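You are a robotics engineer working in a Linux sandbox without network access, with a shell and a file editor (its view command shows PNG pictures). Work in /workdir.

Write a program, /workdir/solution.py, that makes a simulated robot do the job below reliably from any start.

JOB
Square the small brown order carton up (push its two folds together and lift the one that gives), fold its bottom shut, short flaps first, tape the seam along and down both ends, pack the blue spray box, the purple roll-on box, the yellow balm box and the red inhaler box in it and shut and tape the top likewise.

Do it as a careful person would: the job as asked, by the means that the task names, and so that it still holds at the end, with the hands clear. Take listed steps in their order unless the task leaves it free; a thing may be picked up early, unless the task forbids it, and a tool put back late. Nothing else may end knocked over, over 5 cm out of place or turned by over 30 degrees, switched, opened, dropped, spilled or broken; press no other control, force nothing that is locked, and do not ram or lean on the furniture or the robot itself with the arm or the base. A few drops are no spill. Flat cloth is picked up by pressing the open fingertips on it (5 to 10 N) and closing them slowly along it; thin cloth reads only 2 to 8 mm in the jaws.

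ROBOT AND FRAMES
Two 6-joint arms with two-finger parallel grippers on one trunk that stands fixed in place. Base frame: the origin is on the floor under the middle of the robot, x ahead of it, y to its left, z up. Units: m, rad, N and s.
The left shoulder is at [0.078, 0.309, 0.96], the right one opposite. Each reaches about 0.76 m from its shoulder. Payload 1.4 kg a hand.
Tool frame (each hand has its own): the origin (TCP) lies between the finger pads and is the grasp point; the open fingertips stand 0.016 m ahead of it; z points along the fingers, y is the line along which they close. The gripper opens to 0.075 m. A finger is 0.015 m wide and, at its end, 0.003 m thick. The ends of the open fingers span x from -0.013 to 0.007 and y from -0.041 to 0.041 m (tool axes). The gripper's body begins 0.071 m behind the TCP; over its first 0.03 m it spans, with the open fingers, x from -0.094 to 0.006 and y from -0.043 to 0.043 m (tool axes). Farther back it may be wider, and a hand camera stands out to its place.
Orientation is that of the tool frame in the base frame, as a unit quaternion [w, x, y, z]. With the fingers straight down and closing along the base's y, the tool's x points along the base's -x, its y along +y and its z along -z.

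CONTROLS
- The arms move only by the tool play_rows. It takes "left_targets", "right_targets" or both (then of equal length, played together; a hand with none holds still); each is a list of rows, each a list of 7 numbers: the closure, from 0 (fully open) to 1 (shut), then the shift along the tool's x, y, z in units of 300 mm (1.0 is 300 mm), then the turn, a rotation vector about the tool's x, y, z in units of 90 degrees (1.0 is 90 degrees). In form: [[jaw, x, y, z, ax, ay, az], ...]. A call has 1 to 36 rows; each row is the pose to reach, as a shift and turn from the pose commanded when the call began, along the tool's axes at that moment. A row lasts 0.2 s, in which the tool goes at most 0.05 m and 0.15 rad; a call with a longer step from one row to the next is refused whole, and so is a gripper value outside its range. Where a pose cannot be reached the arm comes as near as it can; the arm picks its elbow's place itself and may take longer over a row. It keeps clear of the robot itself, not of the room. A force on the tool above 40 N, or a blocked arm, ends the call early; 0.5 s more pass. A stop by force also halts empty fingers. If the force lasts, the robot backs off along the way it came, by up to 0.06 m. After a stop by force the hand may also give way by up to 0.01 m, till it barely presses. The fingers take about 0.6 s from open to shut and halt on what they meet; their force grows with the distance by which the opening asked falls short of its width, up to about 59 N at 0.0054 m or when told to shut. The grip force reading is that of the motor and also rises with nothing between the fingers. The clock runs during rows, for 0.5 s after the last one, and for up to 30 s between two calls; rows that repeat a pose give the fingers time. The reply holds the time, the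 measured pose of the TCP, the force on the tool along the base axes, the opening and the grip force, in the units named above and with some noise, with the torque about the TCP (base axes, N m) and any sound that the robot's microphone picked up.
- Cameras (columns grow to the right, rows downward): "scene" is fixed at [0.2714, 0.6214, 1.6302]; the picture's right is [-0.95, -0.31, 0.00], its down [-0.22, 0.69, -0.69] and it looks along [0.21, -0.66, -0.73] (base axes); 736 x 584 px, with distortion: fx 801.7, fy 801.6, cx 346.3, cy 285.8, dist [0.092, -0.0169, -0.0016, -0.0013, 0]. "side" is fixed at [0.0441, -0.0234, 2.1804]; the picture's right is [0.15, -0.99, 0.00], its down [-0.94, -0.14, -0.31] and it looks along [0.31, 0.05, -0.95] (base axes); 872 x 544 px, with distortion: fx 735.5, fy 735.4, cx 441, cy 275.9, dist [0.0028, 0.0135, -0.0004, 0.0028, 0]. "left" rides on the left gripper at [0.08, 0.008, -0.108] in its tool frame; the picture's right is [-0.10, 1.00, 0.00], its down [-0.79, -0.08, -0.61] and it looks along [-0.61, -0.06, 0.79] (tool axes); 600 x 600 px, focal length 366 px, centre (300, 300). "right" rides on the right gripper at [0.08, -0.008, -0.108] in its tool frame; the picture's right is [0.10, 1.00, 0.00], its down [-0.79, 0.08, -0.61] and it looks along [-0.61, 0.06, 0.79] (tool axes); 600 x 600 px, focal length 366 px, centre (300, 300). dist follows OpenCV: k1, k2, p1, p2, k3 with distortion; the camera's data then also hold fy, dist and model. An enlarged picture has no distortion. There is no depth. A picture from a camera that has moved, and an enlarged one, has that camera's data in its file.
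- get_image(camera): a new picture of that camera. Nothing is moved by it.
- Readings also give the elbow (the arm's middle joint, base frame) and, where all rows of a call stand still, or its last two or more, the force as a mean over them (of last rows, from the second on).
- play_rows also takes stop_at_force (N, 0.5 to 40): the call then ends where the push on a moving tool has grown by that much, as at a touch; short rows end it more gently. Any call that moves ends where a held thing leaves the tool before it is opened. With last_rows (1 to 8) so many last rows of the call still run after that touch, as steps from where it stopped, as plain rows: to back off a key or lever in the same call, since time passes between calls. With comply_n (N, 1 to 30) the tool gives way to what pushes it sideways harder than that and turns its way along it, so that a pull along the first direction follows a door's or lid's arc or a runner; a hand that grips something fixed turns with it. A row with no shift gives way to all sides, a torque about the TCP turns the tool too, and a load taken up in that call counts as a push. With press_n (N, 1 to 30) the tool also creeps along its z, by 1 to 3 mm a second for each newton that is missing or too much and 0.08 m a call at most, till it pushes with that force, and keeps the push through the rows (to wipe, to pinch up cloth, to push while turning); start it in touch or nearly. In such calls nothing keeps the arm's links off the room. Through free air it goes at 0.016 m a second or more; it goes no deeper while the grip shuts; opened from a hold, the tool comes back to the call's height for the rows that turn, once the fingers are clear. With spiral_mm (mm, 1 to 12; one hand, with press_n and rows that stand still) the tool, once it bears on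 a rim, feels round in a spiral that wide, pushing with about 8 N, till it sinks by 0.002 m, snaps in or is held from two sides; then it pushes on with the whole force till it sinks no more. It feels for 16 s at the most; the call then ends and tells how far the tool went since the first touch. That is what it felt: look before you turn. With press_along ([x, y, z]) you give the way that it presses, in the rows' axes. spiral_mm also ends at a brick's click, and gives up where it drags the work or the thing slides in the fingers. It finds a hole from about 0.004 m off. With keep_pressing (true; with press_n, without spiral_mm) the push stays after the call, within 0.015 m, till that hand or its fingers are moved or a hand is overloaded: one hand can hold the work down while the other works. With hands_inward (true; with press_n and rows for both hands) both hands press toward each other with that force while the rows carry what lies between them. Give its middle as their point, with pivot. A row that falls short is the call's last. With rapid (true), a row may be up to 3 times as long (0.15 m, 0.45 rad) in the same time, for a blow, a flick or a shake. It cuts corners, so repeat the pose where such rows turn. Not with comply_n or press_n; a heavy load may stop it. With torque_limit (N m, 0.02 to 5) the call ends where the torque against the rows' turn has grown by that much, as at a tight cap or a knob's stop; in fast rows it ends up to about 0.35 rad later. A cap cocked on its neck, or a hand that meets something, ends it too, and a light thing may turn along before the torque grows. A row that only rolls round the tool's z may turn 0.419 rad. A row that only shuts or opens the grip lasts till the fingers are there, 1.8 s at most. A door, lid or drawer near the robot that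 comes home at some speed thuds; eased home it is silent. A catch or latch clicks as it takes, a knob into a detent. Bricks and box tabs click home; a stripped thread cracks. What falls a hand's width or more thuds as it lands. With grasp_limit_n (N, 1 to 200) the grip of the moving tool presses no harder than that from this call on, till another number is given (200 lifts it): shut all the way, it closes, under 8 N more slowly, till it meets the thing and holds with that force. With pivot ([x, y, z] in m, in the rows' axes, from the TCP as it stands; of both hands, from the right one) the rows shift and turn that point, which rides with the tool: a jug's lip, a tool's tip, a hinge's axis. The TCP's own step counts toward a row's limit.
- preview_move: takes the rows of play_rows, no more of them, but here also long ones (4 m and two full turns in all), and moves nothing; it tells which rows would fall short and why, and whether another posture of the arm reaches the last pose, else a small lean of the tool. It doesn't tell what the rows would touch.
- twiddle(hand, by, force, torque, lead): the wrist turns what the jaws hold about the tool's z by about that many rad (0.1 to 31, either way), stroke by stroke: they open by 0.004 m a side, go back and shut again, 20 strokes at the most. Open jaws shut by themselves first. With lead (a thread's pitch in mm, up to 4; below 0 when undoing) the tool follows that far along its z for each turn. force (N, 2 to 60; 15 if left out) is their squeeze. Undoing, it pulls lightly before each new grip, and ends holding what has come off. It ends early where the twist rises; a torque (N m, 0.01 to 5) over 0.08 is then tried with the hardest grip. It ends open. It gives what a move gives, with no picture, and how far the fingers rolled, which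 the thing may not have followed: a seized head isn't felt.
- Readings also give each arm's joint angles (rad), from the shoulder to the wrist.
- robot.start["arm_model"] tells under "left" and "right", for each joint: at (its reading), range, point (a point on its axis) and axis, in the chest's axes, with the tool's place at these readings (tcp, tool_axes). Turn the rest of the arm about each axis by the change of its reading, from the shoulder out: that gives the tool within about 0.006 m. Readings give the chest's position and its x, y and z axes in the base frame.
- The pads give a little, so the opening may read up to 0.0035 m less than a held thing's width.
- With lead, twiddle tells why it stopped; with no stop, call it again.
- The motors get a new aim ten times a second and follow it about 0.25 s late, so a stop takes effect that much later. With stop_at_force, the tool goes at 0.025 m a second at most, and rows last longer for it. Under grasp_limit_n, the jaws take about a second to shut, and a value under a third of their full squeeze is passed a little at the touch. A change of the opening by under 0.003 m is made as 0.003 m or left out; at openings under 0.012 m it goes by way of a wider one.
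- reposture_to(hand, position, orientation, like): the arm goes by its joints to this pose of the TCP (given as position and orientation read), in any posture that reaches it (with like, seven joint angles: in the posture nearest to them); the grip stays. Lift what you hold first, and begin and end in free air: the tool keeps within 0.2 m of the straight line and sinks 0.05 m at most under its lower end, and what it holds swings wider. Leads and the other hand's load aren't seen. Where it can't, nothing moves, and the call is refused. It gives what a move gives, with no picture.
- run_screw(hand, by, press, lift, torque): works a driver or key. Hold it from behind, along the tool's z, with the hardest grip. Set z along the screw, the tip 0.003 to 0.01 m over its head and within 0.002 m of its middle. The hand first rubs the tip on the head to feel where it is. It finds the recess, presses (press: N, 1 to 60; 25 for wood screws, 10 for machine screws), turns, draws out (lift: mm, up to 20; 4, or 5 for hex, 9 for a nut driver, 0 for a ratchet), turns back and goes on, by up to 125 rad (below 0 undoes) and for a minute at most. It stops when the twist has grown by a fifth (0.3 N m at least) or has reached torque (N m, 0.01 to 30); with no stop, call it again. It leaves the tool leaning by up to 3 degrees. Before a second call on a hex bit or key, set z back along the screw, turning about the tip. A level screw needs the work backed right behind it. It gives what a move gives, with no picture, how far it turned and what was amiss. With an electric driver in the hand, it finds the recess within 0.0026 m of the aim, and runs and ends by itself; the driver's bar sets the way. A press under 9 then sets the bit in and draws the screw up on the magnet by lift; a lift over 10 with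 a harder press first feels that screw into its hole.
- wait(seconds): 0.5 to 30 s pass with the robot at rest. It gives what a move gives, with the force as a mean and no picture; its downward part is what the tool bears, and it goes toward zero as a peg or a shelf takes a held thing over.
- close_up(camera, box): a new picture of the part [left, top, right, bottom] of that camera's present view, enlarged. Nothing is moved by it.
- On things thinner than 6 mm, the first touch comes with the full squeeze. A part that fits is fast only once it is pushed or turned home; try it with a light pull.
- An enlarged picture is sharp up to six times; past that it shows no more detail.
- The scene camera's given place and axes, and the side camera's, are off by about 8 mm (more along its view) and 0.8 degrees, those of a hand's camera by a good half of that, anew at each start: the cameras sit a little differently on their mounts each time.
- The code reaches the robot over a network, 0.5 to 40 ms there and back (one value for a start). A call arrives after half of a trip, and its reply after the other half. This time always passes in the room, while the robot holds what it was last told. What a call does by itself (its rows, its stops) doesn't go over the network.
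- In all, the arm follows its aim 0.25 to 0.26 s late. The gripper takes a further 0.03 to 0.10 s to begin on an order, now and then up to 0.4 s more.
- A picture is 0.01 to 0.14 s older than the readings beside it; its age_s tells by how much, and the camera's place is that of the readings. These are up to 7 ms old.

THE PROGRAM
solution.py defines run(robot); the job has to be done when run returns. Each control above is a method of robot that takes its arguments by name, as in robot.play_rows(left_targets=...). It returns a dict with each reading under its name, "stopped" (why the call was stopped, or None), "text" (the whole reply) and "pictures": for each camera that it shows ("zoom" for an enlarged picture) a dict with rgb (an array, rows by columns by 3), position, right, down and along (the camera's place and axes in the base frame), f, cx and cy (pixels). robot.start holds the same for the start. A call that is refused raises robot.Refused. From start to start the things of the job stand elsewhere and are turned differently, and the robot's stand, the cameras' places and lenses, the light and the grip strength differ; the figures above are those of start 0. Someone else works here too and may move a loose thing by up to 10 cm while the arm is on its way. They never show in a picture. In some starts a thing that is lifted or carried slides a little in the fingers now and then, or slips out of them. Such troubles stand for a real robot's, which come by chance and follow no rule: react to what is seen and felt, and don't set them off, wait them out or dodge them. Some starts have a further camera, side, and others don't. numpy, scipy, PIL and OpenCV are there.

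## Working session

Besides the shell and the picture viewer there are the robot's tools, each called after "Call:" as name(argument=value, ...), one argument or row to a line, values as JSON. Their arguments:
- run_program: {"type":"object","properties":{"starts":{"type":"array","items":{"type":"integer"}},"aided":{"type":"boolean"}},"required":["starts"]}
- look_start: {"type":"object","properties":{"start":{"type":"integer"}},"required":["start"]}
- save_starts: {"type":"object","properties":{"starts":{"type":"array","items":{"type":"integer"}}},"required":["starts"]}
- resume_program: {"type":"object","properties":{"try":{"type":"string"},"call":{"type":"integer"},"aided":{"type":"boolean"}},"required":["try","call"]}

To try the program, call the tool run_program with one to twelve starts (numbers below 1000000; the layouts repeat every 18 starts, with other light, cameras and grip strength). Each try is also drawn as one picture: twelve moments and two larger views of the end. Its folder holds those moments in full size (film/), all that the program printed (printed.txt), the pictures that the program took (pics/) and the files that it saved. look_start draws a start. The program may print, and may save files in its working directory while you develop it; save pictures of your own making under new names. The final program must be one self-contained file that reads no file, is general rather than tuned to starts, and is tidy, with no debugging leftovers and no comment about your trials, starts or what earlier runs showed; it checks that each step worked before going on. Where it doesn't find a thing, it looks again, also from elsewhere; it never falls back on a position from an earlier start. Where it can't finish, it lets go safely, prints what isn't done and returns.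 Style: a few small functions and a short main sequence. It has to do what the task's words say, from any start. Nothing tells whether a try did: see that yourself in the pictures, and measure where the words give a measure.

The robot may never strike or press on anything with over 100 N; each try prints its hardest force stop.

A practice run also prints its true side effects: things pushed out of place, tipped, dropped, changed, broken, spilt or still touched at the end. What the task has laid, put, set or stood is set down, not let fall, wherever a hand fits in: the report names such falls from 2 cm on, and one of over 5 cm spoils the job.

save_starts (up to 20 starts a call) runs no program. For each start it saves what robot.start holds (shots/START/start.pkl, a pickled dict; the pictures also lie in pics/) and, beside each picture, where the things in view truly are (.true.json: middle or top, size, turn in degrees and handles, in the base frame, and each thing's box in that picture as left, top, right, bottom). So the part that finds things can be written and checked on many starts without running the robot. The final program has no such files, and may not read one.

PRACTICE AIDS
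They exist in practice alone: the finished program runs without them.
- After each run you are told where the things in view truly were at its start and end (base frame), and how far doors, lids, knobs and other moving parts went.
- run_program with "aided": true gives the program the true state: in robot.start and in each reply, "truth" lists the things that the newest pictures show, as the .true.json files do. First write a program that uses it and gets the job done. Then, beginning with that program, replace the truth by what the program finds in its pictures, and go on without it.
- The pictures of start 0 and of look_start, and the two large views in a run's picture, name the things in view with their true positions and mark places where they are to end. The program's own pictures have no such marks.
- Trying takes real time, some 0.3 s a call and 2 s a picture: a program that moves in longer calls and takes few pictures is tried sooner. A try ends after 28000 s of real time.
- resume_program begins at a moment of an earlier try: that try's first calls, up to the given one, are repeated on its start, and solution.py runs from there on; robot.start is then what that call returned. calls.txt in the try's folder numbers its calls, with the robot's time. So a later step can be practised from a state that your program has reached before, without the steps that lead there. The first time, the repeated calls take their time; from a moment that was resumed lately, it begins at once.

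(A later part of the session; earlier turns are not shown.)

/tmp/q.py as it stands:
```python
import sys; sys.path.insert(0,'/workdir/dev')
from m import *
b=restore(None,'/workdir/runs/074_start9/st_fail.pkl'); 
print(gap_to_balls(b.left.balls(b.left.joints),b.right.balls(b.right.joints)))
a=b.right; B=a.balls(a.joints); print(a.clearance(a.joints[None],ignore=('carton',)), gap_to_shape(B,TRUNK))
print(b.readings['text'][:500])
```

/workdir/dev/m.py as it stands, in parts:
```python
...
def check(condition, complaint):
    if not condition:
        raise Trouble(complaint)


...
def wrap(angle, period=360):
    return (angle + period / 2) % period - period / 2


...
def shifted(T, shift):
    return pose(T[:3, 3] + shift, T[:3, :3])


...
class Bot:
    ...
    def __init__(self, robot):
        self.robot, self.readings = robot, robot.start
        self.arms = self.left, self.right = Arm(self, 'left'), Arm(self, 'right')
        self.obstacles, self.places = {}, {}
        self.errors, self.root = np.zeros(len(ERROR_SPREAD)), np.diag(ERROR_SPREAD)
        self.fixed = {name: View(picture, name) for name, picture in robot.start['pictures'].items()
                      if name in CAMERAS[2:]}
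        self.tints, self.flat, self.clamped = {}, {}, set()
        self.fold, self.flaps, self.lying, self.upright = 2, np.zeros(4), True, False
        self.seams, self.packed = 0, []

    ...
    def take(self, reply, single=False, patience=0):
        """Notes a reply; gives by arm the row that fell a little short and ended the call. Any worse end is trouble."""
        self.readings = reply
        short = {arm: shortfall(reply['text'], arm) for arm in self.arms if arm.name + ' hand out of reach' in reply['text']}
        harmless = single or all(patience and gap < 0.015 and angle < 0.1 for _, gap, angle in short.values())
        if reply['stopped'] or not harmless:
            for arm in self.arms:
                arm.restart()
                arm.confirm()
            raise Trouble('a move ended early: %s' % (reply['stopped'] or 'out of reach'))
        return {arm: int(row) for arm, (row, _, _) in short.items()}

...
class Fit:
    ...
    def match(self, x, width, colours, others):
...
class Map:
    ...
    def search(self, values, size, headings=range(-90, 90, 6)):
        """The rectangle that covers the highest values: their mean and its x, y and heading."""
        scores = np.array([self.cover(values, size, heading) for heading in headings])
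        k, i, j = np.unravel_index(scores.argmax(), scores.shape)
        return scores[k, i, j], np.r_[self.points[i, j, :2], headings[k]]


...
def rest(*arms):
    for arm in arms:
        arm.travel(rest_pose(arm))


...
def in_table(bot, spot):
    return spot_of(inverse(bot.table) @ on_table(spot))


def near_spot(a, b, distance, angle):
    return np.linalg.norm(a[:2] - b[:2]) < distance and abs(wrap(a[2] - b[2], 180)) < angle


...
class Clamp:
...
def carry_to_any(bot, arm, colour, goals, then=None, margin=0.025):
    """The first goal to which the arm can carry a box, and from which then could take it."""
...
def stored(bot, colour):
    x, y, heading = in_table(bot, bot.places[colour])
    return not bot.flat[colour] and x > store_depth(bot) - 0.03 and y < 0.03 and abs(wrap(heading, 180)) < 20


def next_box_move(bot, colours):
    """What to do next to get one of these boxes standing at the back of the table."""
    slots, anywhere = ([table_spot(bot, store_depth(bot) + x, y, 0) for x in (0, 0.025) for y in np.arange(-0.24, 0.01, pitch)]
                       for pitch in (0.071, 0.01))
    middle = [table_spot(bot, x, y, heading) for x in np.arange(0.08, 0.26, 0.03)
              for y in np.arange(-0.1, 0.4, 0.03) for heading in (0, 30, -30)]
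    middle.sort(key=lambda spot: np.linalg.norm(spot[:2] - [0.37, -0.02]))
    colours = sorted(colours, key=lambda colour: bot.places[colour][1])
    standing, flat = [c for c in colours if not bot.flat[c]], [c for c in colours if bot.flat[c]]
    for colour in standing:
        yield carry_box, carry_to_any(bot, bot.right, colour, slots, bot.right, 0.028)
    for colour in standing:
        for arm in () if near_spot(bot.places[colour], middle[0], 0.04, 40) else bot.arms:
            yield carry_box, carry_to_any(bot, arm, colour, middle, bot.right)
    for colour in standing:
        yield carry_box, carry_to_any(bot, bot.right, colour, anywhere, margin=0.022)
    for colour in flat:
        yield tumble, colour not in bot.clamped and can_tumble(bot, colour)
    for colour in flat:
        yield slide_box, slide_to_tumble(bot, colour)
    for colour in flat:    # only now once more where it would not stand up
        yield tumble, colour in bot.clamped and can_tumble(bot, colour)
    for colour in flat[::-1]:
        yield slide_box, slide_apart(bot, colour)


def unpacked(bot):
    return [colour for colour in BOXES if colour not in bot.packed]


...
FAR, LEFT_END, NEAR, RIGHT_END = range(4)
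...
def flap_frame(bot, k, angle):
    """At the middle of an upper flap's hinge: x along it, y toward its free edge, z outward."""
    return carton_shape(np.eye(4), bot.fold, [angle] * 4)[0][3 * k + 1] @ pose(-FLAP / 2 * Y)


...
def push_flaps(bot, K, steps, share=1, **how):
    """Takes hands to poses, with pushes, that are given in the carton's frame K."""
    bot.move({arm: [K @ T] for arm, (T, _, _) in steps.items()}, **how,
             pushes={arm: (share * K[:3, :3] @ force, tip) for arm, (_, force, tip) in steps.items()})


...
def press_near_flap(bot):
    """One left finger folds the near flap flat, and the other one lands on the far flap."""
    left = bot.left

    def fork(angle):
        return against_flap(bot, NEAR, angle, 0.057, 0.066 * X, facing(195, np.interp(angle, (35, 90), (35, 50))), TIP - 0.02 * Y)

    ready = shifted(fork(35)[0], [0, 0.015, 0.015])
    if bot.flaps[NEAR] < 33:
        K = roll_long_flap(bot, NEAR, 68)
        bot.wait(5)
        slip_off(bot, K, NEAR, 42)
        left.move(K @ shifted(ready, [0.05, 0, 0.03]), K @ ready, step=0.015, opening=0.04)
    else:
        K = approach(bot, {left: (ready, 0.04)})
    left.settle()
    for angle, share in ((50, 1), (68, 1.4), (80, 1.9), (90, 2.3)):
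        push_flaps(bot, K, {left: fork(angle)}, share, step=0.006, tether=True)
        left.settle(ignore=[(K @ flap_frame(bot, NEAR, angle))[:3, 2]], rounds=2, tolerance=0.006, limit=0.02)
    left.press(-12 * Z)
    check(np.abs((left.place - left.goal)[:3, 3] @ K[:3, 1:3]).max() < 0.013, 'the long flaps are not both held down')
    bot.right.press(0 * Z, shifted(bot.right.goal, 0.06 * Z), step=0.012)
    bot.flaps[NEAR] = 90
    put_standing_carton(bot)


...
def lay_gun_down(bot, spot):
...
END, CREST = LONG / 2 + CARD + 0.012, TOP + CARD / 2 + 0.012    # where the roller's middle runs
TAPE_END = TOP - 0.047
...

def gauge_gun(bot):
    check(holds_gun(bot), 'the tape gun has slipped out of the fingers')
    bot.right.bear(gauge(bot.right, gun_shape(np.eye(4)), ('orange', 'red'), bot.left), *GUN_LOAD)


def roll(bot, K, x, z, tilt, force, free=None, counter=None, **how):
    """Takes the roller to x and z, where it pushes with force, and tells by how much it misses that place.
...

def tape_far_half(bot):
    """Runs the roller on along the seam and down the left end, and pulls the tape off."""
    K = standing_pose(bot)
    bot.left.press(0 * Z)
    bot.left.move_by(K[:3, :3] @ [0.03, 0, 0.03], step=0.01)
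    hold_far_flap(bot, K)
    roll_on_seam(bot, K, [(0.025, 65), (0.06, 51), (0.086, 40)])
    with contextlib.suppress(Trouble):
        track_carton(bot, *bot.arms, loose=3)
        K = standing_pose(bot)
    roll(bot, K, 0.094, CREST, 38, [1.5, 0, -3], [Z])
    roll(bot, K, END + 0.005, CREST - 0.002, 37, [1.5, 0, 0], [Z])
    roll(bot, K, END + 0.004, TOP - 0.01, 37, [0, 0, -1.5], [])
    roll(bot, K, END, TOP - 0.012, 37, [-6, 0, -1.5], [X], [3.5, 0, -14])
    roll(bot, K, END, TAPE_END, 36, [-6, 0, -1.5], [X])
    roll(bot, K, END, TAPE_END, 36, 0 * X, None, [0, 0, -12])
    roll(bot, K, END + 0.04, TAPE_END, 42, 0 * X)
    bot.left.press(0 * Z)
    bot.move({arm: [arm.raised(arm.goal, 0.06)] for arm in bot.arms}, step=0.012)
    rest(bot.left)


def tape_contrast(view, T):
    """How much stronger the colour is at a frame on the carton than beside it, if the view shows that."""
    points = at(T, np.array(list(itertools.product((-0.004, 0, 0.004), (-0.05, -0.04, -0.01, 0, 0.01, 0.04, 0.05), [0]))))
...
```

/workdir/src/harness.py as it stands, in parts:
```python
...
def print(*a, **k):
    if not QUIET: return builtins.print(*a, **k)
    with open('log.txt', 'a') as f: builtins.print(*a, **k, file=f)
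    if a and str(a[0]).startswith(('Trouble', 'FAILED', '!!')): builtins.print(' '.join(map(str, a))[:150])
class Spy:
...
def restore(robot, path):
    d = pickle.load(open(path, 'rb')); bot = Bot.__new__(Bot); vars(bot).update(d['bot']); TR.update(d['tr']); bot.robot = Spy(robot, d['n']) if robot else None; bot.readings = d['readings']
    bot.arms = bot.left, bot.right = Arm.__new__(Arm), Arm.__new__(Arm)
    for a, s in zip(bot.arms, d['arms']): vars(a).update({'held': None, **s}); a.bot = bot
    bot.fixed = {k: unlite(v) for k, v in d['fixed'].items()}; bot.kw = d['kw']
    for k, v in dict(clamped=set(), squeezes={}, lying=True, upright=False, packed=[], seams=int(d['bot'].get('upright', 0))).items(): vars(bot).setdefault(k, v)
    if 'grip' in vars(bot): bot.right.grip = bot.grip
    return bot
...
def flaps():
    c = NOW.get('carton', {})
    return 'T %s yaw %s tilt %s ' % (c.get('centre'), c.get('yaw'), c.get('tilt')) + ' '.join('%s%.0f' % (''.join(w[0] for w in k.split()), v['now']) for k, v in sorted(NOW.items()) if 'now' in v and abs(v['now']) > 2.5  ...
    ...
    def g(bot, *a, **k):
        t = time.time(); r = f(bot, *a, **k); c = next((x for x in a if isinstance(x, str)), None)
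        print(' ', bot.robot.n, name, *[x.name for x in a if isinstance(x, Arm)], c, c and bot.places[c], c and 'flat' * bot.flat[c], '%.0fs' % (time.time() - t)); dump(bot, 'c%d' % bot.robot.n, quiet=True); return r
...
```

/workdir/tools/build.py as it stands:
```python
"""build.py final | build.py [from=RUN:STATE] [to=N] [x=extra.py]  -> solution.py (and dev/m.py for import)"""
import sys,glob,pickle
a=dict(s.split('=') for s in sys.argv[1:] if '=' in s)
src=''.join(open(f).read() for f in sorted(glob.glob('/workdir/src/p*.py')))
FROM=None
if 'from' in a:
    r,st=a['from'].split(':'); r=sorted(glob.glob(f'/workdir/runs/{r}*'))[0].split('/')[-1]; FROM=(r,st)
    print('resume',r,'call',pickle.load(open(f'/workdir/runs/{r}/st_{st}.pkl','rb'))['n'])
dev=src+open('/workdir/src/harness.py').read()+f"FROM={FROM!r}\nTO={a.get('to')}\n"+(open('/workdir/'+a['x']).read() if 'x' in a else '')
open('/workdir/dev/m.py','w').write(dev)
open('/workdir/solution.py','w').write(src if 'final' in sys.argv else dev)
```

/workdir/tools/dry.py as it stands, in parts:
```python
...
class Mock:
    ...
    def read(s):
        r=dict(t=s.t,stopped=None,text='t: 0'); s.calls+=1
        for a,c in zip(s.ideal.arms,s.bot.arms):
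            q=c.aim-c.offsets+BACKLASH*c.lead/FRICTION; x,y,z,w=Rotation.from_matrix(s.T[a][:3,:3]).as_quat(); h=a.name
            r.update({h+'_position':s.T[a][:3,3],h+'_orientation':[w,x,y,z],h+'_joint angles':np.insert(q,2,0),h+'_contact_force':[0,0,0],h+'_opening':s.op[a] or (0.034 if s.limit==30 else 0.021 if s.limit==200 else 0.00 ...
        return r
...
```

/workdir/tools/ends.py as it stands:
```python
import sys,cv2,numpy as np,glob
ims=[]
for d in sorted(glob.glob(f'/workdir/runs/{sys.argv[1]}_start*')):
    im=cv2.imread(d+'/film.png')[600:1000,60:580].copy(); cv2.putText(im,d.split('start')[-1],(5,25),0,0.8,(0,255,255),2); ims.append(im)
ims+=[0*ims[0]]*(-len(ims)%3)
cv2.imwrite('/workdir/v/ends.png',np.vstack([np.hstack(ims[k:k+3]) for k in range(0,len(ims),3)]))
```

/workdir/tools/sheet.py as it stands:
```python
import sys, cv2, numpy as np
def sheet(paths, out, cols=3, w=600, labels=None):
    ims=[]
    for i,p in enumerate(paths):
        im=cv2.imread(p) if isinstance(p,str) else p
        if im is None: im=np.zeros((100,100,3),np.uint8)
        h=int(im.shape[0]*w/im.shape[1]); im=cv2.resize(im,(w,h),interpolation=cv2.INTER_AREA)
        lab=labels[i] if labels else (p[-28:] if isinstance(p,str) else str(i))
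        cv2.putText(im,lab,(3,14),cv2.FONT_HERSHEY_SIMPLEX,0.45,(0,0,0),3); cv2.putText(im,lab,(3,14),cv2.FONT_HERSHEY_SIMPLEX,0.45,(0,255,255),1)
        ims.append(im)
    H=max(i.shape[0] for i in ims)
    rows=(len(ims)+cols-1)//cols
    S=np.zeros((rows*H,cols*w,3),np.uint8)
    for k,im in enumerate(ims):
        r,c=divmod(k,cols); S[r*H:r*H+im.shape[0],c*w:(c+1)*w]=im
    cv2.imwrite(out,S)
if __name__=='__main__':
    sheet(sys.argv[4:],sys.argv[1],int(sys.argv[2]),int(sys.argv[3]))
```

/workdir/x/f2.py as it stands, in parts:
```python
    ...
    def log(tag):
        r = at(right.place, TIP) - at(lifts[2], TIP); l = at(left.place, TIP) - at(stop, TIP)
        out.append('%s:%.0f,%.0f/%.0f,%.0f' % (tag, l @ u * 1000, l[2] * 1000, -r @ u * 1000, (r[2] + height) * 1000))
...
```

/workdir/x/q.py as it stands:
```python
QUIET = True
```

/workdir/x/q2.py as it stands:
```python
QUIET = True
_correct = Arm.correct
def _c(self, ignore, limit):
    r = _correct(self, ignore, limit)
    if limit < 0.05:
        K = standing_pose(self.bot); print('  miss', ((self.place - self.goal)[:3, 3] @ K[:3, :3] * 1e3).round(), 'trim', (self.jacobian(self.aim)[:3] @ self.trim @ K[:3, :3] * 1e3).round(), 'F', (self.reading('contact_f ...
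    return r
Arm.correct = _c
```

```bash
cd /workdir; python3 - <<'E'
import glob,re,collections
C=collections.Counter()
for f in sorted(glob.glob('runs/1[1-6][0-9]_start*/log.txt')):
    L=open(f).read().splitlines()
    for i,l in enumerate(L):
        if 'heard' in l:
            n=int(l.split()[1]); g=re.match(r'== state c(\d+)',L[i-1]); key=(re.search(r"heard: [^']*",l).group(0), n-int(g.group(1)) if g else None)
            C[key]+=1
            if key[1] not in (1,) and 'snap' in key[0]: print(f.split('/')[1],l.strip()[:60],'|',next((m.strip()[:60] for m in L[i:] if ' tape ' in m),''))
print(C)
E
grep -n "state c\|dump(" src/harness.py | cut -c1-220
```

```text
115_start1 NOTE 991 ['heard: snap'] | 1116 tape 4 [28 29 29 29 30 30 32 22 22 30 29]
115_start13 NOTE 943 ['heard: snap'] | 
115_start13 NOTE 1042 ['heard: snap'] | 
115_start16 NOTE 1148 ['heard: snap'] | 1274 tape 4 [31 31 31 31 33 32 30 22 22 27 27]
115_start2 NOTE 651 ['heard: snap'] | 900 tape 4 [29 29 29 29 29 30 30 21 20 28 27]
115_start2 NOTE 760 ['heard: snap'] | 900 tape 4 [29 29 29 29 29 30 30 21 20 28 27]
115_start4 NOTE 560 ['heard: snap'] | 721 tape 4 [33 31 31 30 31 32 32 15 14 30 29]
116_start4 NOTE 537 ['heard: snap'] | 
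120_start7 NOTE 564 ['heard: snap, rip, snap'] | 732 tape 4 [30 29 29 30 30 32 32  9 10 27 26]
136_start23 NOTE 668 ['the left forearm leant on something, up to 16 N', | 826 tape 3 [24 25 25 26 27 28 30 19 18 30 29]
156_start20 NOTE 701 ['the left forearm leant on something, up to 18 N', | 875 tape 6 [31 28 29 32 31 30 31 24 22 33 31]
156_start23 NOTE 551 ['heard: snap, rip'] | 615 tape 3 [31 27 28 28 29 29 31 26 24 27 27]
161_start2015 NOTE 555 ['heard: snap, rip'] | 627 tape 12 [ 0 30 31 31 31 31 30 13 20 32 30]
161_start2016 NOTE 1137 ['heard: snap, rip'] | 1159 tape 4 [28 28 29 29 30 31 31 17 19 32 30]
161_start2016 NOTE 1141 ['heard: snap'] | 1159 tape 4 [28 28 29 29 30 31 31 17 19 32 30]
Counter({('heard: snap', 1): 100, ('heard: snap', None): 11, ('heard: snap, rip', None): 3, ('heard: snap, rip, snap', None): 1})
29:def dump(bot, name, quiet=False, **kw):
31:    pickle.dump(dict(bot=d, arms=[{k: v for k, v in vars(a).items() if k != 'bot'} for a in bot.arms], fixed={k: lite(v) for k, v in bot.fixed.items()}, n=bot.robot.n, tr=TR, kw=kw,
60:    pickle.dump([lite(v) for v in SEEN[-count:]], open(f'views_{name}.pkl', 'wb'))
66:        except Exception: print('!! call', bot.robot.n, where()); keep_views('c%d' % bot.robot.n, 6); dump(bot, 'c%d' % bot.robot.n, quiet=True); raise
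85:            dump(bot, str(k + 1), quiet=True); print('== %d %s: call %d t=%.0f real %.0f cpu %.0f' % (k + 1, name, bot.robot.n, bot.readings['t'], time.time() - t, time.process_time() - c))
89:        print('FAILED at call', bot.robot.n, where(), repr(sys.exc_info()[1])[:300]); keep_views('fail', 10); dump(bot, 'fail')
109:        print(' ', bot.robot.n, name, *[x.name for x in a if isinstance(x, Arm)], c, c and bot.places[c], c and 'flat' * bot.flat[c], '%.0fs' % (time.time() - t)); dump(bot, 'c%d' % bot.robot.n, quiet=True); return r
134:    if fit.quality < 0.64: keep_views('q%d' % bot.robot.n, len(fit.views)); dump(bot, 'q%d' % bot.robot.n, quiet=True, x=fit.x, q=fit.quality)
169:def mark(name): after(name, lambda bot, *a, **k: dump(bot, 'c%d' % bot.robot.n))
208:    CONTRASTS.clear(); dump(bot, 'c%d' % bot.robot.n, quiet=True)
220:    finally: keep_views('g%d' % bot.robot.n, 1 + len(bot.fixed)); dump(bot, 'g%d' % bot.robot.n, quiet=True)
```

```bash
cd /workdir; sed -n '/== 9 /,/== 10 /p' runs/161_start2016/log.txt | grep -v miss | tail -9 | cut -c1-150; sed -n '1118,1143p' runs/161_start2016/calls.txt | awk '{printf "%s:%s ", $1, $2}'; echo; grep -B4 -A5 "NOTE 551" runs/156_start23/log.txt | cut -c1-140; python3 tools/sheet.py v/a.png 3 520 runs/161_start2016/my_tape1_left.jpg runs/161_start2016/my_tape1_right.jpg runs/156_start23/my_tape0_left.jpg runs/156_start23/my_tape0_right.jpg runs/161_start2015/my_tape0_left.jpg runs/161_start2015/my_tape0_right.jpg
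```

```text
== state c1069 call 1069 t=1628
  1087 carton [  0.481  -0.164 134.368] fold 91 [90. 95. 90. 94.] False  None  q 0.87 [100, 57, 57]
  1091 gauge [-0. -1. -2.] [0.3 0.  0.4] 
  1124 carton [  0.481  -0.164 134.239] fold 91 [91. 95. 91. 94.] False  None  q 0.69 [17, 0, 124, 99]
   NOTE 1137 ['heard: snap, rip']
   NOTE 1141 ['heard: snap']
== state c1142 call 1142 t=1757
  1159 tape 4 [28 28 29 29 30 31 31 17 19 32 30]
== 10 shut and tape its top: call 1159 t=1785 real 232 cpu 12
1118:1710.7 1119:1715.7 1120:1719.8 1121:1719.8 1122:1719.8 1123:1719.8 1124:1719.9 1125:1722.5 1126:1725.2 1127:1726.6 1128:1727.9 1129:1730.4 1130:1731.7 1131:1733.0 1132:1734.3 1133:1736.1 1134:1739.2 1135:1740.5 1136:1741.8 1137:1743.1 1138:1744.8 1139:1747.6 1140:1748.7 1141:1750.8 1142:1757.2 1143:1765.2 
  524 gun at [ 0.38  -0.537 46.174] err [-69. -16.  36.] (0.68, 148, 0.7, 0.7, 0.2) (0.7, 88, 0.8, 0.7, 0.2) (0.76, 98, 0.8, 0.7, 0.2)
  527 gun at [ 0.38  -0.537 45.902] err [-69. -16.  36.] (0.7, 88, 0.8, 0.7, 0.2) (0.76, 98, 0.8, 0.7, 0.2) (0.64, 85, 0.6, 0.7, 0.2)
  540 carton [  0.421  -0.16  131.731] fold 88 [90. 93. 90. 94.] err [84. 91. 43.]  0  q 0.82 [138, 57]
  543 gauge [-5.  0.  3.] [ 0.4 -8.1  0.6]  roller true[-418.   88. -245.] own[-146.  -25.   12.] g11
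   NOTE 551 ['heard: snap, rip']
  582 carton [  0.419  -0.161 132.004] fold 87 [90. 93. 91. 94.] err [82. 90. 43.]  0  q 0.71 [20, 0, 124]
== state c600 call 600 t=1063
   NOTE 601 ['heard: snap']
  610 gun at [ 0.382 -0.539 46.147] err [-67. -18.  36.] (0.47, 91, 0.8, 0.8, 0.0) (0.71, 144, 0.6, 0.7, 0.1) (0.71, 115, 0.6, 0.7, 0.2)
  615 tape 3 [31 27 28 28 29 29 31 26 24 27 27]
```

View /workdir/v/a.png

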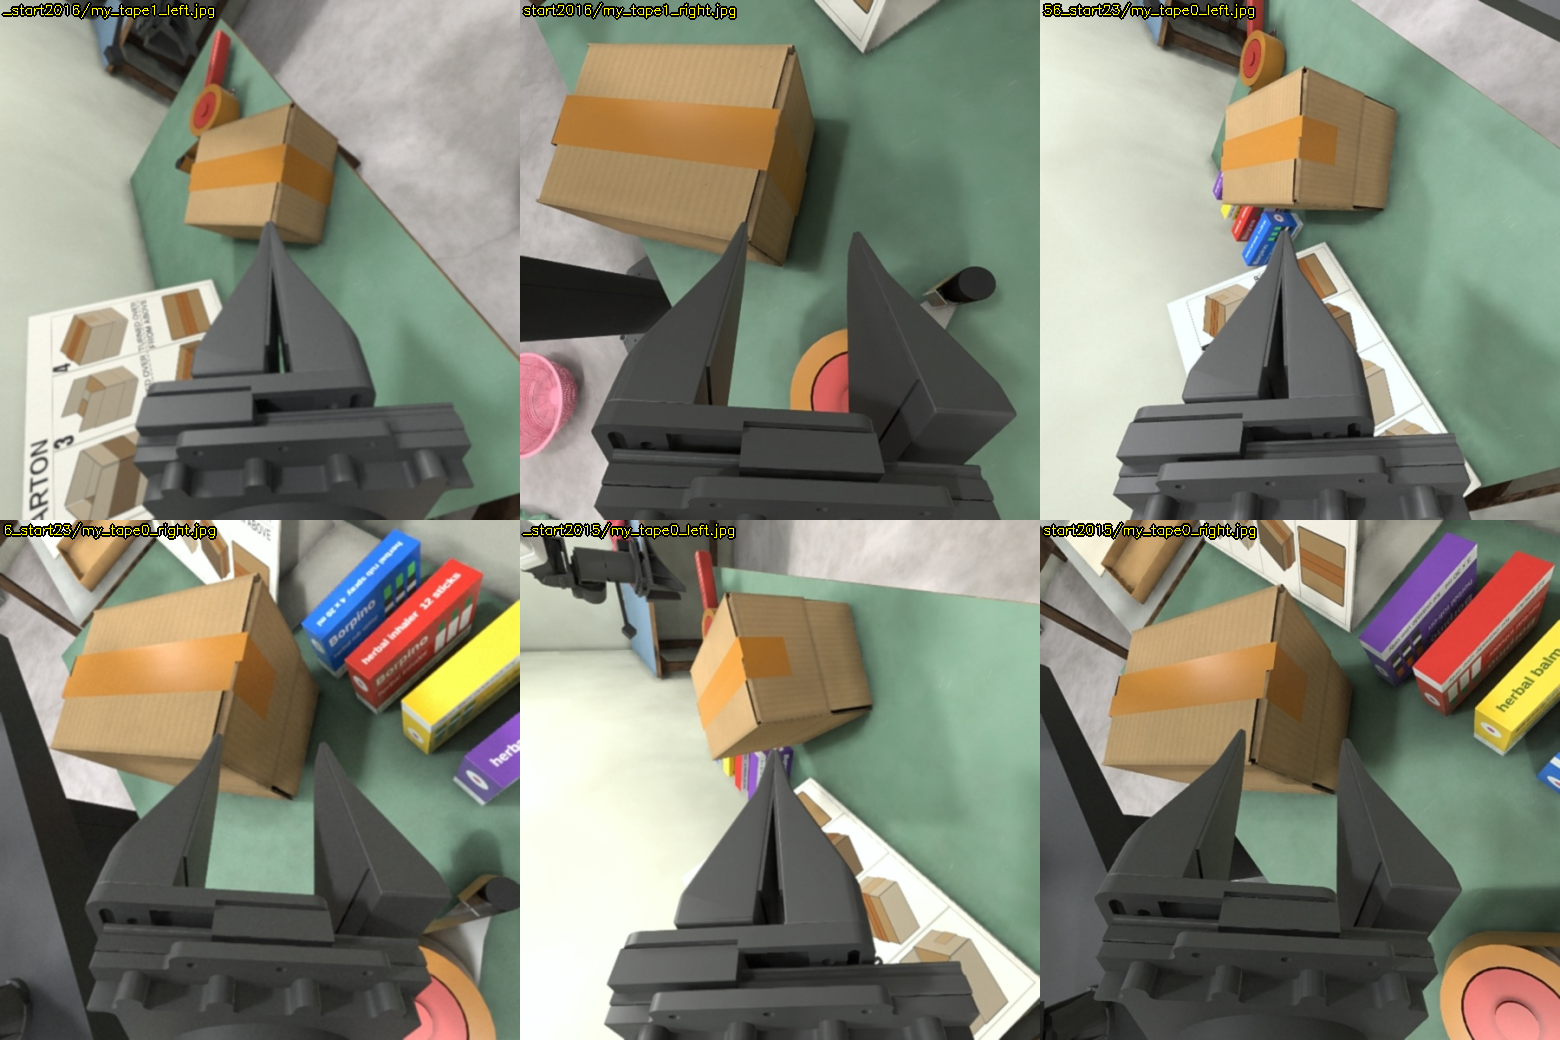

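```bash
cd /workdir; grep -n "heard" src/harness.py | cut -c1-260; python3 - <<'E'
import sys; sys.path.insert(0,'tools'); from ed import *
sub(p2,"self.seams, self.packed = 0, []","self.seams, self.packed, self.snapped = 0, [], False")
sub(p2,"""        self.readings = reply
        short =""","""        self.readings, self.snapped = reply, self.snapped or 'snap' in reply['text']
        short =""")
sub(p8,"""    gauge_gun(bot)
    roll(bot, K, -END - 0.012""","""    gauge_gun(bot)
    bot.snapped = False
    roll(bot, K, -END - 0.012""")
sub(p8,'''"""Runs the roller on along the seam and down the left end, and pulls the tape off."""''',
 '''"""Runs the roller on along the seam and down the left end, and leaves it; tells whether the strip is in one piece."""''')
sub(p8,"""    roll(bot, K, END, TAPE_END, 36, 0 * X, None, [0, 0, -12])
""","""    whole = not bot.snapped
    roll(bot, K, END, TAPE_END, 36, 0 * X, None, [0, 0, -12])
""")
sub(p8,"""    rest(bot.left)


def tape_contrast""","""    rest(bot.left)
    return whole


def tape_contrast""")
sub(p8,"""    tape_far_half(bot)
    lay_gun_down(bot, bot.places['gun'])
""","""    whole = tape_far_half(bot)
    lay_gun_down(bot, bot.places['gun'])
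    check(whole, 'the tape tore on the way')
""")
sub(p7,"""    ready = shifted(fork(35)[0], [0, 0.015, 0.015])
""","""    start = 90 if bot.flaps[NEAR] > 75 else 35
    ready = shifted(fork(start)[0], 0.021 * flap_frame(bot, NEAR, start)[:3, 2])
""")
sub(p7,"""    for angle, share in ((50, 1), (68, 1.4), (80, 1.9), (90, 2.3)):
        push_flaps(bot, K, {left: fork(angle)}, share, step=0.006, tether=True)
""","""    for angle, share in ((50, 1.2), (68, 1.9), (80, 2.5), (90, 2.9)):
        angle = max(angle, start)
        push_flaps(bot, K, {left: fork(angle)}, share, step=0.006, tether=True)
""")
sub(p5,"""    middle.sort(key=lambda spot: np.linalg.norm(spot[:2] - [0.37, -0.02]))
""","""    middle.sort(key=lambda spot: remoteness(bot, spot))
""")
sub(p5,"""        for arm in () if near_spot(bot.places[colour], middle[0], 0.04, 40) else bot.arms:
            yield carry_box, carry_to_any(bot, arm, colour, middle, bot.right)
""","""        better = [spot for spot in middle if remoteness(bot, spot) < remoteness(bot, bot.places[colour]) - 0.035]
        for arm in bot.arms if better else ():
            yield carry_box, carry_to_any(bot, arm, colour, better, bot.right)
""")
sub(p5,'''def next_box_move(bot, colours):''','''def remoteness(bot, spot):
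    """How far a standing box is from where both hands reach it well; one that stands crosswise counts as farther."""
    return np.linalg.norm(spot[:2] - [0.37, -0.02]) + 0.2 * (abs(wrap(in_table(bot, spot)[2], 180)) > 40)


def next_box_move(bot, colours):''')
E
sed -i 's/dict(clamped=set(), /dict(snapped=False, clamped=set(), /' src/harness.py; grep -n "def after" -A8 src/harness.py | cut -c1-200; python3 tools/build.py; cd dev; cat > t9.py <<'E'
from q import *
for run,name in (('161_start2013','c174'),('161_start2013','c196'),('161_start2013','c150'),('161_start2013','c879')):
    bot=restore(None,f'/workdir/runs/{run}/st_{name}.pkl')
    a,d=next(m for m in next_box_move(bot,[c for c in unpacked(bot) if not stored(bot,c)]) if m[1]); print(name,d[0].name,d[1],bot.places[d[1]].round(3),'->',d[2].round(3))
E
python3 t9.py
```

```text
21:            extra = [l[:150] for l in r['text'].split('\n') if name in ('play_rows', 'wait') and not l.startswith(('t:', 'left_', 'right_', 'chest', 'stops so far', 'left joints allow', 'right joints allow', 'truth', 'heard: rip'))]
114:def after(name, f):
115-    g = globals()[name]
116-    def h(*a, **k):
117-        r = g(*a, **k); f(*a, **k); return r
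118-    h.__name__ = name; globals()[name] = h
119-def _ly(bot, *a):
120-    k = NOW.get('carton') or TR.get('carton'); w = NOW.get('left wall') or NOW.get('right wall') or {}
121-    if k: print('  %d lying: fold %.1f (true %s) err' % (bot.robot.n, bot.fold, w.get('now')), ((spot_of(front_wall(bot)) - np.r_[k['centre'][:2], k['yaw']]) * [1000, 1000, 1]).round(0), 'at', bot
122-after('track_lying_carton', _ly)
c174 right blue [0.4   0.158 0.192] -> [ 0.665 -0.4    0.   ]
c196 right blue [0.43  0.159 0.428] -> [ 0.665 -0.4    0.   ]
c150 left blue [0.5   0.267 3.876] -> [0.4  0.16 0.  ]
c879 left red [  0.434   0.041 101.616] -> [  0.4   -0.02 180.  ]
```

```bash
cd /workdir
timeout 200 python3 tools/dry.py 15 | tail -1 | cut -c1-200; python3 tools/build.py x=x/q2.py
```

```text
t=1721 calls=657 hands/play:1423=2
```

Call:
run_program(
  starts=[2019,2022,2024,2029,2031,2033],
)

```text
start 2019: the program ran to its end; ended at 2115 s after 1327 calls; force stops 1, the hardest at 40 N; side effects: none; picture: runs/162_start2019/film.png
truly, at the start (base frame, m): small brown order carton middle [0.395, -0.147, 0.742], turned -108.0 degrees; blue spray box middle [0.284, 0.301, 0.757], turned 43.0 degrees; small brown order carton inside top [0.35, -0.133, 0.818], turned -108.0 degrees; purple roll-on box middle [0.448, 0.285, 0.757], turned -118.0 degrees; yellow balm box middle [0.401, 0.142, 0.757], turned 2.0 degrees; red inhaler box middle [0.385, 0.06, 0.781], turned 4.0 degrees; small brown order carton left bottom flap middle [0.319, -0.097, 0.748], turned to 0.0 degrees (shut 90.0, open 0.0); small brown order carton front bottom flap middle [0.308, -0.12, 0.742], turned to 0.0 degrees (shut 90.0, open 0.0); small brown order carton left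 wall middle [0.403, -0.123, 0.748], turned to 2.0 degrees (shut 90.0, open 0.0); small brown order carton back bottom flap middle [0.262, -0.262, 0.751], turned to 0.0 degrees (shut 90.0, open 0.0); small brown order carton back wall middle [0.349, -0.29, 0.751], turned to 178.0 degrees (shut 90.0, open 0.0); small brown order carton left top flap middle [0.486, -0.15, 0.748], turned to 0.0 degrees (shut 90.0, open 0.0); small brown order carton front top flap middle [0.482, -0.175, 0.742], turned to 0.0 degrees (shut 90.0, open 0.0); small brown order carton back top flap middle [0.436, -0.318, 0.751], turned to 0.0 degrees (shut 90.0, open 0.0); carton leaflet middle [0.638, 0.12, 0.873], turned -90.0 degrees
truly, at the end (base frame, m): small brown order carton middle [0.472, -0.117, 0.795], turned -48.0 degrees; purple roll-on box middle [0.368, -0.113, 0.788], turned -138.0 degrees; yellow balm box middle [0.467, -0.221, 0.788], turned 42.0 degrees; red inhaler box middle [0.44, -0.194, 0.788], turned 42.0 degrees; red tape gun middle [0.446, -0.523, 0.769], turned 10.0 degrees
truly, parts that move: small brown order carton left bottom flap turns from 90 (shut) to 0 (open) degrees: 0 at the start, 0 to 89.7 on the way, 89.7 at the end; small brown order carton front bottom flap turns from 90 (shut) to 0 (open) degrees: 0 at the start, 0 to 90 on the way, 90 at the end; small brown order carton left wall turns from 90 (shut) to 0 (open) degrees: 2 at the start, 2 to 89 on the way, 89 at the end; small brown order carton back bottom flap turns from 90 (shut) to 0 (open) degrees: 0 at the start, 0 to 90 on the way, 90 at the end; small brown order carton back wall turns from 90 (shut) to 0 (open) degrees: 178 at the start, 91 to 178 on the way, 91 at the end;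 small brown order carton left top flap turns from 90 (shut) to 0 (open) degrees: 0 at the start, 0 to 100.3 on the way, 90 at the end; small brown order carton front top flap turns from 90 (shut) to 0 (open) degrees: 0 at the start, -1.8 to 90.3 on the way, 90.3 at the end; small brown order carton back top flap turns from 90 (shut) to 0 (open) degrees: 0 at the start, -18.4 to 90.3 on the way, 90 at the end
!! call 117 store_boxes:1692 tumble:1483 play:1419 send:505 send:498 take:516
Trouble: a move ended early: out of reach
!! call 516 square_carton:1875 overfold:1855 send:498 take:516
Trouble: a move ended early: stopped in row 6 (left hand): the force on the tool passed its limit at 40 N (the readings are from after the stop); the

start 2022: the program ran to its end; ended at 1850 s after 1207 calls; force stops 0; side effects: none; picture: runs/162_start2022/film.png
truly, at the start (base frame, m): small brown order carton middle [0.465, -0.15, 0.742], turned -99.0 degrees; blue spray box middle [0.508, 0.297, 0.757], turned 71.0 degrees; small brown order carton inside top [0.418, -0.142, 0.818], turned -99.0 degrees; purple roll-on box middle [0.596, 0.138, 0.757], turned 95.0 degrees; yellow balm box middle [0.415, 0.117, 0.781], turned 2.0 degrees; red inhaler box middle [0.538, 0.025, 0.781], turned -164.0 degrees; small brown order carton left bottom flap middle [0.382, -0.111, 0.748], turned to 0.0 degrees (shut 90.0, open 0.0); small brown order carton front bottom flap middle [0.375, -0.136, 0.742], turned to 0.0 degrees (shut 90.0, open 0.0); small brown order carton left wall middle [0.469, -0.125, 0.748], turned to 2.0 degrees (shut 90.0, open 0.0); small brown order carton back bottom flap middle [0.351, -0.284, 0.751], turned to 0.0 degrees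 (shut 90.0, open 0.0); small brown order carton right bottom flap middle [0.351, -0.309, 0.744], turned to -0.0 degrees (shut 90.0, open 0.0); small brown order carton back wall middle [0.442, -0.298, 0.751], turned to 178.0 degrees (shut 90.0, open 0.0); small brown order carton left top flap middle [0.555, -0.138, 0.748], turned to 0.0 degrees (shut 90.0, open 0.0); small brown order carton front top flap middle [0.555, -0.164, 0.742], turned to 0.0 degrees (shut 90.0, open 0.0); small brown order carton right wall middle [0.438, -0.323, 0.744], turned to 2.0 degrees (shut 90.0, open 0.0); small brown order carton back top flap middle [0.532, -0.312, 0.751], turned to 0.0 degrees (shut 90.0, open 0.0)
truly, at the end (base frame, m): small brown order carton middle [0.494, -0.109, 0.795], turned -46.0 degrees; blue spray box middle [0.494, -0.217, 0.788], turned 44.0 degrees; purple roll-on box middle [0.417, -0.138, 0.788], turned -136.0 degrees; yellow balm box middle [0.465, -0.187, 0.788], turned 44.0 degrees; red inhaler box middle [0.384, -0.108, 0.788], turned -136.0 degrees
truly, parts that move: small brown order carton left bottom flap turns from 90 (shut) to 0 (open) degrees: 0 at the start, 0 to 89.7 on the way, 89.7 at the end; small brown order carton front bottom flap turns from 90 (shut) to 0 (open) degrees: 0 at the start, 0 to 90 on the way, 90 at the end; small brown order carton left wall turns from 90 (shut) to 0 (open) degrees: 2 at the start, 2 to 89.3 on the way, 89.3 at the end; small brown order carton back bottom flap turns from 90 (shut) to 0 (open) degrees: 0 at the start, 0 to 90 on the way, 90 at the end; small brown order carton right bottom flap turns from 90 (shut) to 0 (open) degrees: -0 at the start, -0 to 89.7 on the way, 89.7 at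 the end; small brown order carton back wall turns from 90 (shut) to 0 (open) degrees: 178 at the start, 90.7 to 178 on the way, 90.7 at the end; small brown order carton left top flap turns from 90 (shut) to 0 (open) degrees: 0 at the start, -1.3 to 100.2 on the way, 90 at the end; small brown order carton front top flap turns from 90 (shut) to 0 (open) degrees: 0 at the start, -1.2 to 90.3 on the way, 90.3 at the end
!! call 687 turn_over:2498 stand_up:2034 carry_by_flap:2007
Trouble: the flap was not gripped

start 2024: the program ran to its end; ended at 2090 s after 1347 calls; force stops 0; side effects: none; picture: runs/162_start2024/film.png
truly, at the start (base frame, m): small brown order carton middle [0.291, -0.22, 0.742], turned -118.0 degrees; blue spray box middle [0.626, 0.125, 0.757], turned -161.0 degrees; small brown order carton inside top [0.249, -0.198, 0.818], turned -118.0 degrees; purple roll-on box middle [0.493, 0.074, 0.757], turned 119.0 degrees; yellow balm box middle [0.438, -0.086, 0.757], turned 140.0 degrees; red inhaler box middle [0.578, -0.117, 0.757], turned 53.0 degrees; small brown order carton left wall middle [0.303, -0.198, 0.748], turned to 2.0 degrees (shut 90.0, open 0.0); small brown order carton left bottom flap middle [0.225, -0.157, 0.748], turned to 0.0 degrees (shut 90.0, open 0.0); small brown order carton front bottom flap middle [0.21, -0.177, 0.742], turned to 0.0 degrees (shut 90.0, open 0.0); small brown order carton left top flap middle [0.38, -0.239, 0.748], turned to 0.0 degrees (shut 90.0, open 0.0); small brown order carton front top flap middle [0.371, -0.263, 0.742], turned to 0.0 degrees (shut 90.0, open 0.0); small brown order carton back wall middle [0.22, -0.352, 0.751], turned to 178.0 degrees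 (shut 90.0, open 0.0); small brown order carton back bottom flap middle [0.14, -0.309, 0.751], turned to 0.0 degrees (shut 90.0, open 0.0); small brown order carton back top flap middle [0.301, -0.395, 0.751], turned to 0.0 degrees (shut 90.0, open 0.0); carton leaflet middle [0.678, -0.233, 0.873], turned -135.0 degrees
truly, at the end (base frame, m): small brown order carton middle [0.468, -0.093, 0.795], turned -48.0 degrees; blue spray box middle [0.439, -0.173, 0.788], turned -137.0 degrees; purple roll-on box middle [0.363, -0.093, 0.788], turned -138.0 degrees; yellow balm box middle [0.468, -0.205, 0.788], turned -135.0 degrees; red inhaler box middle [0.392, -0.124, 0.788], turned 42.0 degrees; red tape gun middle [0.09, -0.545, 0.769], turned -34.0 degrees
truly, parts that move: small brown order carton left wall turns from 90 (shut) to 0 (open) degrees: 2 at the start, 2 to 87.5 on the way, 87.4 at the end; small brown order carton left bottom flap turns from 90 (shut) to 0 (open) degrees: 0 at the start, 0 to 89.7 on the way, 89.7 at the end; small brown order carton front bottom flap turns from 90 (shut) to 0 (open) degrees: 0 at the start, 0 to 90 on the way, 90 at the end; small brown order carton left top flap turns from 90 (shut) to 0 (open) degrees: 0 at the start, -0.4 to 100.2 on the way, 90 at the end; small brown order carton front top flap turns from 90 (shut) to 0 (open) degrees: 0 at the start, -1.2 to 90.3 on the way, 90.3 at the end; small brown order carton back wall turns from 90 (shut) to 0 (open) degrees: 178 at the start, 92.5 to 178 on the way, 92.6 at the end; small brown order carton back bottom flap turns from 90 (shut) to 0 (open) degrees: 0 at the start, 0 to 90 on the way, 90 at the end; small brown order carton back top flap turns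 from 90 (shut) to 0 (open) degrees: 0 at the start, -22.3 to 90.3 on the way, 90.1 at the end
!! call 797 turn_over:2497 lay_over:2490 play:1423 squeeze:1414 send:498 take:516
Trouble: a move ended early: stopped in row 12 (left hand): the arm was blocked (hand on something outside); the commanded pose is now the measured on
!! call 853 turn_over:2497 lay_over:2490 play:1423 squeeze:1414 send:498 take:516
Trouble: a move ended early: stopped in row 10 (left hand): the arm was blocked (hand on something outside); the commanded pose is now the measured on

start 2029: the program ran to its end; ended at 1768 s after 1127 calls; force stops 0; side effects: none; picture: runs/162_start2029/film.png
truly, at the start (base frame, m): small brown order carton middle [0.476, -0.276, 0.742], turned -102.0 degrees; blue spray box middle [0.47, 0.125, 0.781], turned -7.0 degrees; small brown order carton inside top [0.43, -0.266, 0.818], turned -102.0 degrees; purple roll-on box middle [0.536, 0.041, 0.757], turned 177.0 degrees; yellow balm box middle [0.475, -0.021, 0.781], turned 0.0 degrees; red inhaler box middle [0.509, -0.097, 0.757], turned -5.0 degrees; small brown order carton left bottom flap middle [0.395, -0.234, 0.748], turned to 0.0 degrees (shut 90.0, open 0.0); small brown order carton front bottom flap middle [0.386, -0.257, 0.742], turned to 0.0 degrees (shut 90.0, open 0.0); small brown order carton left wall middle [0.481, -0.251, 0.748], turned to 2.0 degrees (shut 90.0, open 0.0); small brown order carton back bottom flap middle [0.356, -0.404, 0.751], turned to 0.0 degrees (shut 90.0, open 0.0); small brown order carton back wall middle [0.445, -0.423, 0.751], turned to 178.0 degrees (shut 90.0, open 0.0); small brown order carton left top flap middle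 [0.566, -0.269, 0.748], turned to 0.0 degrees (shut 90.0, open 0.0); small brown order carton front top flap middle [0.565, -0.295, 0.742], turned to 0.0 degrees (shut 90.0, open 0.0); small brown order carton back top flap middle [0.535, -0.441, 0.751], turned to 0.0 degrees (shut 90.0, open 0.0); brown gift tray middle [0.6, 0.35, 0.755], turned -90.0 degrees
truly, at the end (base frame, m): small brown order carton middle [0.487, -0.122, 0.795], turned -48.0 degrees
truly, parts that move: small brown order carton left bottom flap turns from 90 (shut) to 0 (open) degrees: 0 at the start, 0 to 109.2 on the way, 89.7 at the end; small brown order carton front bottom flap turns from 90 (shut) to 0 (open) degrees: 0 at the start, -0.6 to 90.3 on the way, 90 at the end; small brown order carton left wall turns from 90 (shut) to 0 (open) degrees: 2 at the start, 2 to 135 on the way, 89.6 at the end; small brown order carton back bottom flap turns from 90 (shut) to 0 (open) degrees: 0 at the start, -2 to 90.3 on the way, 90 at the end; small brown order carton back wall turns from 90 (shut) to 0 (open) degrees: 178 at the start, 45 to 178 on the way, 90.4 at the end; small brown order carton left top flap turns from 90 (shut) to 0 (open) degrees: 0 at the start, 0 to 100.3 on the way, 90 at the end; small brown order carton front top flap turns from 90 (shut) to 0 (open) degrees: 0 at the start, -1.9 to 90.3 on the way, 90.3 at the end; small brown order carton back top flap turns from 90 (shut) to 0 (open) degrees: 0 at the start, -18.8 to 90.3 on the way, 89.9 at the end

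start 2031: the program ran to its end; ended at 1818 s after 1164 calls; force stops 0; side effects: none; picture: runs/162_start2031/film.png
truly, at the start (base frame, m): small brown order carton middle [0.499, -0.149, 0.742], turned -83.0 degrees; blue spray box middle [0.504, 0.266, 0.781], turned 4.0 degrees; small brown order carton inside top [0.452, -0.155, 0.818], turned -83.0 degrees; purple roll-on box middle [0.468, 0.199, 0.781], turned -11.0 degrees; yellow balm box middle [0.475, 0.129, 0.781], turned 0.0 degrees; red inhaler box middle [0.444, 0.056, 0.757], turned 171.0 degrees; small brown order carton left bottom flap middle [0.409, -0.135, 0.748], turned to 0.0 degrees (shut 90.0, open 0.0); small brown order carton front bottom flap middle [0.408, -0.161, 0.742], turned to 0.0 degrees (shut 90.0, open 0.0); small brown order carton left wall middle [0.496, -0.124, 0.748], turned to 2.0 degrees (shut 90.0, open 0.0); small brown order carton back bottom flap middle [0.427, -0.309, 0.751], turned to 0.0 degrees (shut 90.0, open 0.0); small brown order carton right bottom flap middle [0.434, -0.334, 0.744], turned to -0.0 degrees (shut 90.0, open 0.0); small brown order carton back wall middle [0.517, -0.298, 0.751], turned to 178.0 degrees (shut 90.0, open 0.0); small brown order carton left top flap middle [0.582, -0.113, 0.748], turned to 0.0 degrees (shut 90.0, open 0.0); small brown order carton right wall middle [0.521, -0.323, 0.744], turned to 2.0 degrees (shut 90.0, open 0.0); small brown order carton front top flap middle [0.589, -0.138, 0.742], turned to 0.0 degrees (shut 90.0, open 0.0); small brown order carton back top flap middle [0.608, -0.287, 0.751], turned to 0.0 degrees (shut 90.0, open 0.0)
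truly, at the end (base frame, m): small brown order carton middle [0.486, -0.112, 0.795], turned -46.0 degrees; blue spray box middle [0.459, -0.195, 0.788], turned 44.0 degrees; small brown order carton inside top [0.431, -0.166, 0.748], turned -46.0 degrees; purple roll-on box middle [0.411, -0.144, 0.788], turned 43.0 degrees; yellow balm box middle [0.489, -0.224, 0.788], turned 45.0 degrees; red inhaler box middle [0.381, -0.114, 0.788], turned -137.0 degrees
truly, parts that move: small brown order carton left bottom flap turns from 90 (shut) to 0 (open) degrees: 0 at the start, 0 to 105.4 on the way, 89.7 at the end; small brown order carton front bottom flap turns from 90 (shut) to 0 (open) degrees: 0 at the start, 0 to 90.3 on the way, 90 at the end; small brown order carton left wall turns from 90 (shut) to 0 (open) degrees: 2 at the start, 2 to 135 on the way, 89 at the end; small brown order carton back bottom flap turns from 90 (shut) to 0 (open) degrees: 0 at the start, -1.9 to 90.3 on the way, 90 at the end; small brown order carton right bottom flap turns from 90 (shut) to 0 (open) degrees: -0 at the start, -0 to 98.7 on the way, 89.7 at the end; small brown order carton back wall turns from 90 (shut) to 0 (open) degrees: 178 at the start, 45 to 178 on the way, 91 at the end; small brown order carton left top flap turns from 90 (shut) to 0 (open) degrees: 0 at the start, 0 to 100.2 on the way, 90 at the end; small brown order carton right wall turns from 90 (shut) to 0 (open) degrees: 2 at the start, 2 to 135 on the way, 89 at the end

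start 2033: the program ran to its end; ended at 1855 s after 1178 calls; force stops 0; side effects: none; picture: runs/162_start2033/film.png
truly, at the start (base frame, m): small brown order carton middle [0.46, -0.165, 0.742], turned -90.0 degrees; blue spray box middle [0.423, 0.226, 0.757], turned 174.0 degrees; small brown order carton inside top [0.413, -0.165, 0.818], turned -90.0 degrees; purple roll-on box middle [0.534, 0.061, 0.757], turned -93.0 degrees; yellow balm box middle [0.425, 0.079, 0.781], turned 0.0 degrees; red inhaler box middle [0.404, -0.004, 0.757], turned -1.0 degrees; small brown order carton left bottom flap middle [0.373, -0.14, 0.748], turned to 0.0 degrees (shut 90.0, open 0.0); small brown order carton front bottom flap middle [0.369, -0.165, 0.742], turned to 0.0 degrees (shut 90.0, open 0.0); small brown order carton left wall middle [0.46, -0.14, 0.748], turned to 2.0 degrees (shut 90.0, open 0.0); small brown order carton back bottom flap middle [0.369, -0.315, 0.751], turned to 0.0 degrees (shut 90.0, open 0.0); small brown order carton right bottom flap middle [0.373, -0.34, 0.744], turned to -0.0 degrees (shut 90.0, open 0.0); small brown order carton back wall middle [0.46, -0.315, 0.751], turned to 178.0 degrees (shut 90.0, open 0.0); small brown order carton left top flap middle [0.547, -0.14, 0.748], turned to 0.0 degrees (shut 90.0, open 0.0); small brown order carton front top flap middle [0.551, -0.165, 0.742], turned to 0.0 degrees (shut 90.0, open 0.0); small brown order carton right wall middle [0.46, -0.34, 0.744], turned to 2.0 degrees (shut 90.0, open 0.0); small brown order carton back top flap middle [0.551, -0.315, 0.751], turned to 0.0 degrees (shut 90.0, open 0.0)
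truly, at the end (base frame, m): small brown order carton middle [0.476, -0.115, 0.795], turned -48.0 degrees; blue spray box middle [0.398, -0.142, 0.788], turned 41.0 degrees; small brown order carton inside top [0.419, -0.165, 0.748], turned -48.0 degrees; purple roll-on box middle [0.371, -0.111, 0.788], turned -139.0 degrees; yellow balm box middle [0.447, -0.196, 0.788], turned 41.0 degrees; red inhaler box middle [0.475, -0.227, 0.788], turned -136.0 degrees; red tape gun middle [0.499, -0.571, 0.769], turned 10.0 degrees
truly, parts that move: small brown order carton left bottom flap turns from 90 (shut) to 0 (open) degrees: 0 at the start, 0 to 107.1 on the way, 89.7 at the end; small brown order carton front bottom flap turns from 90 (shut) to 0 (open) degrees: 0 at the start, 0 to 90.3 on the way, 90 at the end; small brown order carton left wall turns from 90 (shut) to 0 (open) degrees: 2 at the start, 2 to 135 on the way, 87.7 at the end; small brown order carton back bottom flap turns from 90 (shut) to 0 (open) degrees: 0 at the start, -2 to 90.3 on the way, 90 at the end; small brown order carton right bottom flap turns from 90 (shut) to 0 (open) degrees: -0 at the start, -0 to 96.8 on the way, 89.7 at the end; small brown order carton back wall turns from 90 (shut) to 0 (open) degrees: 178 at the start, 45 to 178 on the way, 92.3 at the end; small brown order carton left top flap turns from 90 (shut) to 0 (open) degrees: 0 at the start, -0.8 to 100.2 on the way, 90 at the end; small brown order carton front top flap turns from 90 (shut) to 0 (open) degrees: 0 at the start, -2 to 90.3 on the way, 90.3 at the end
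```

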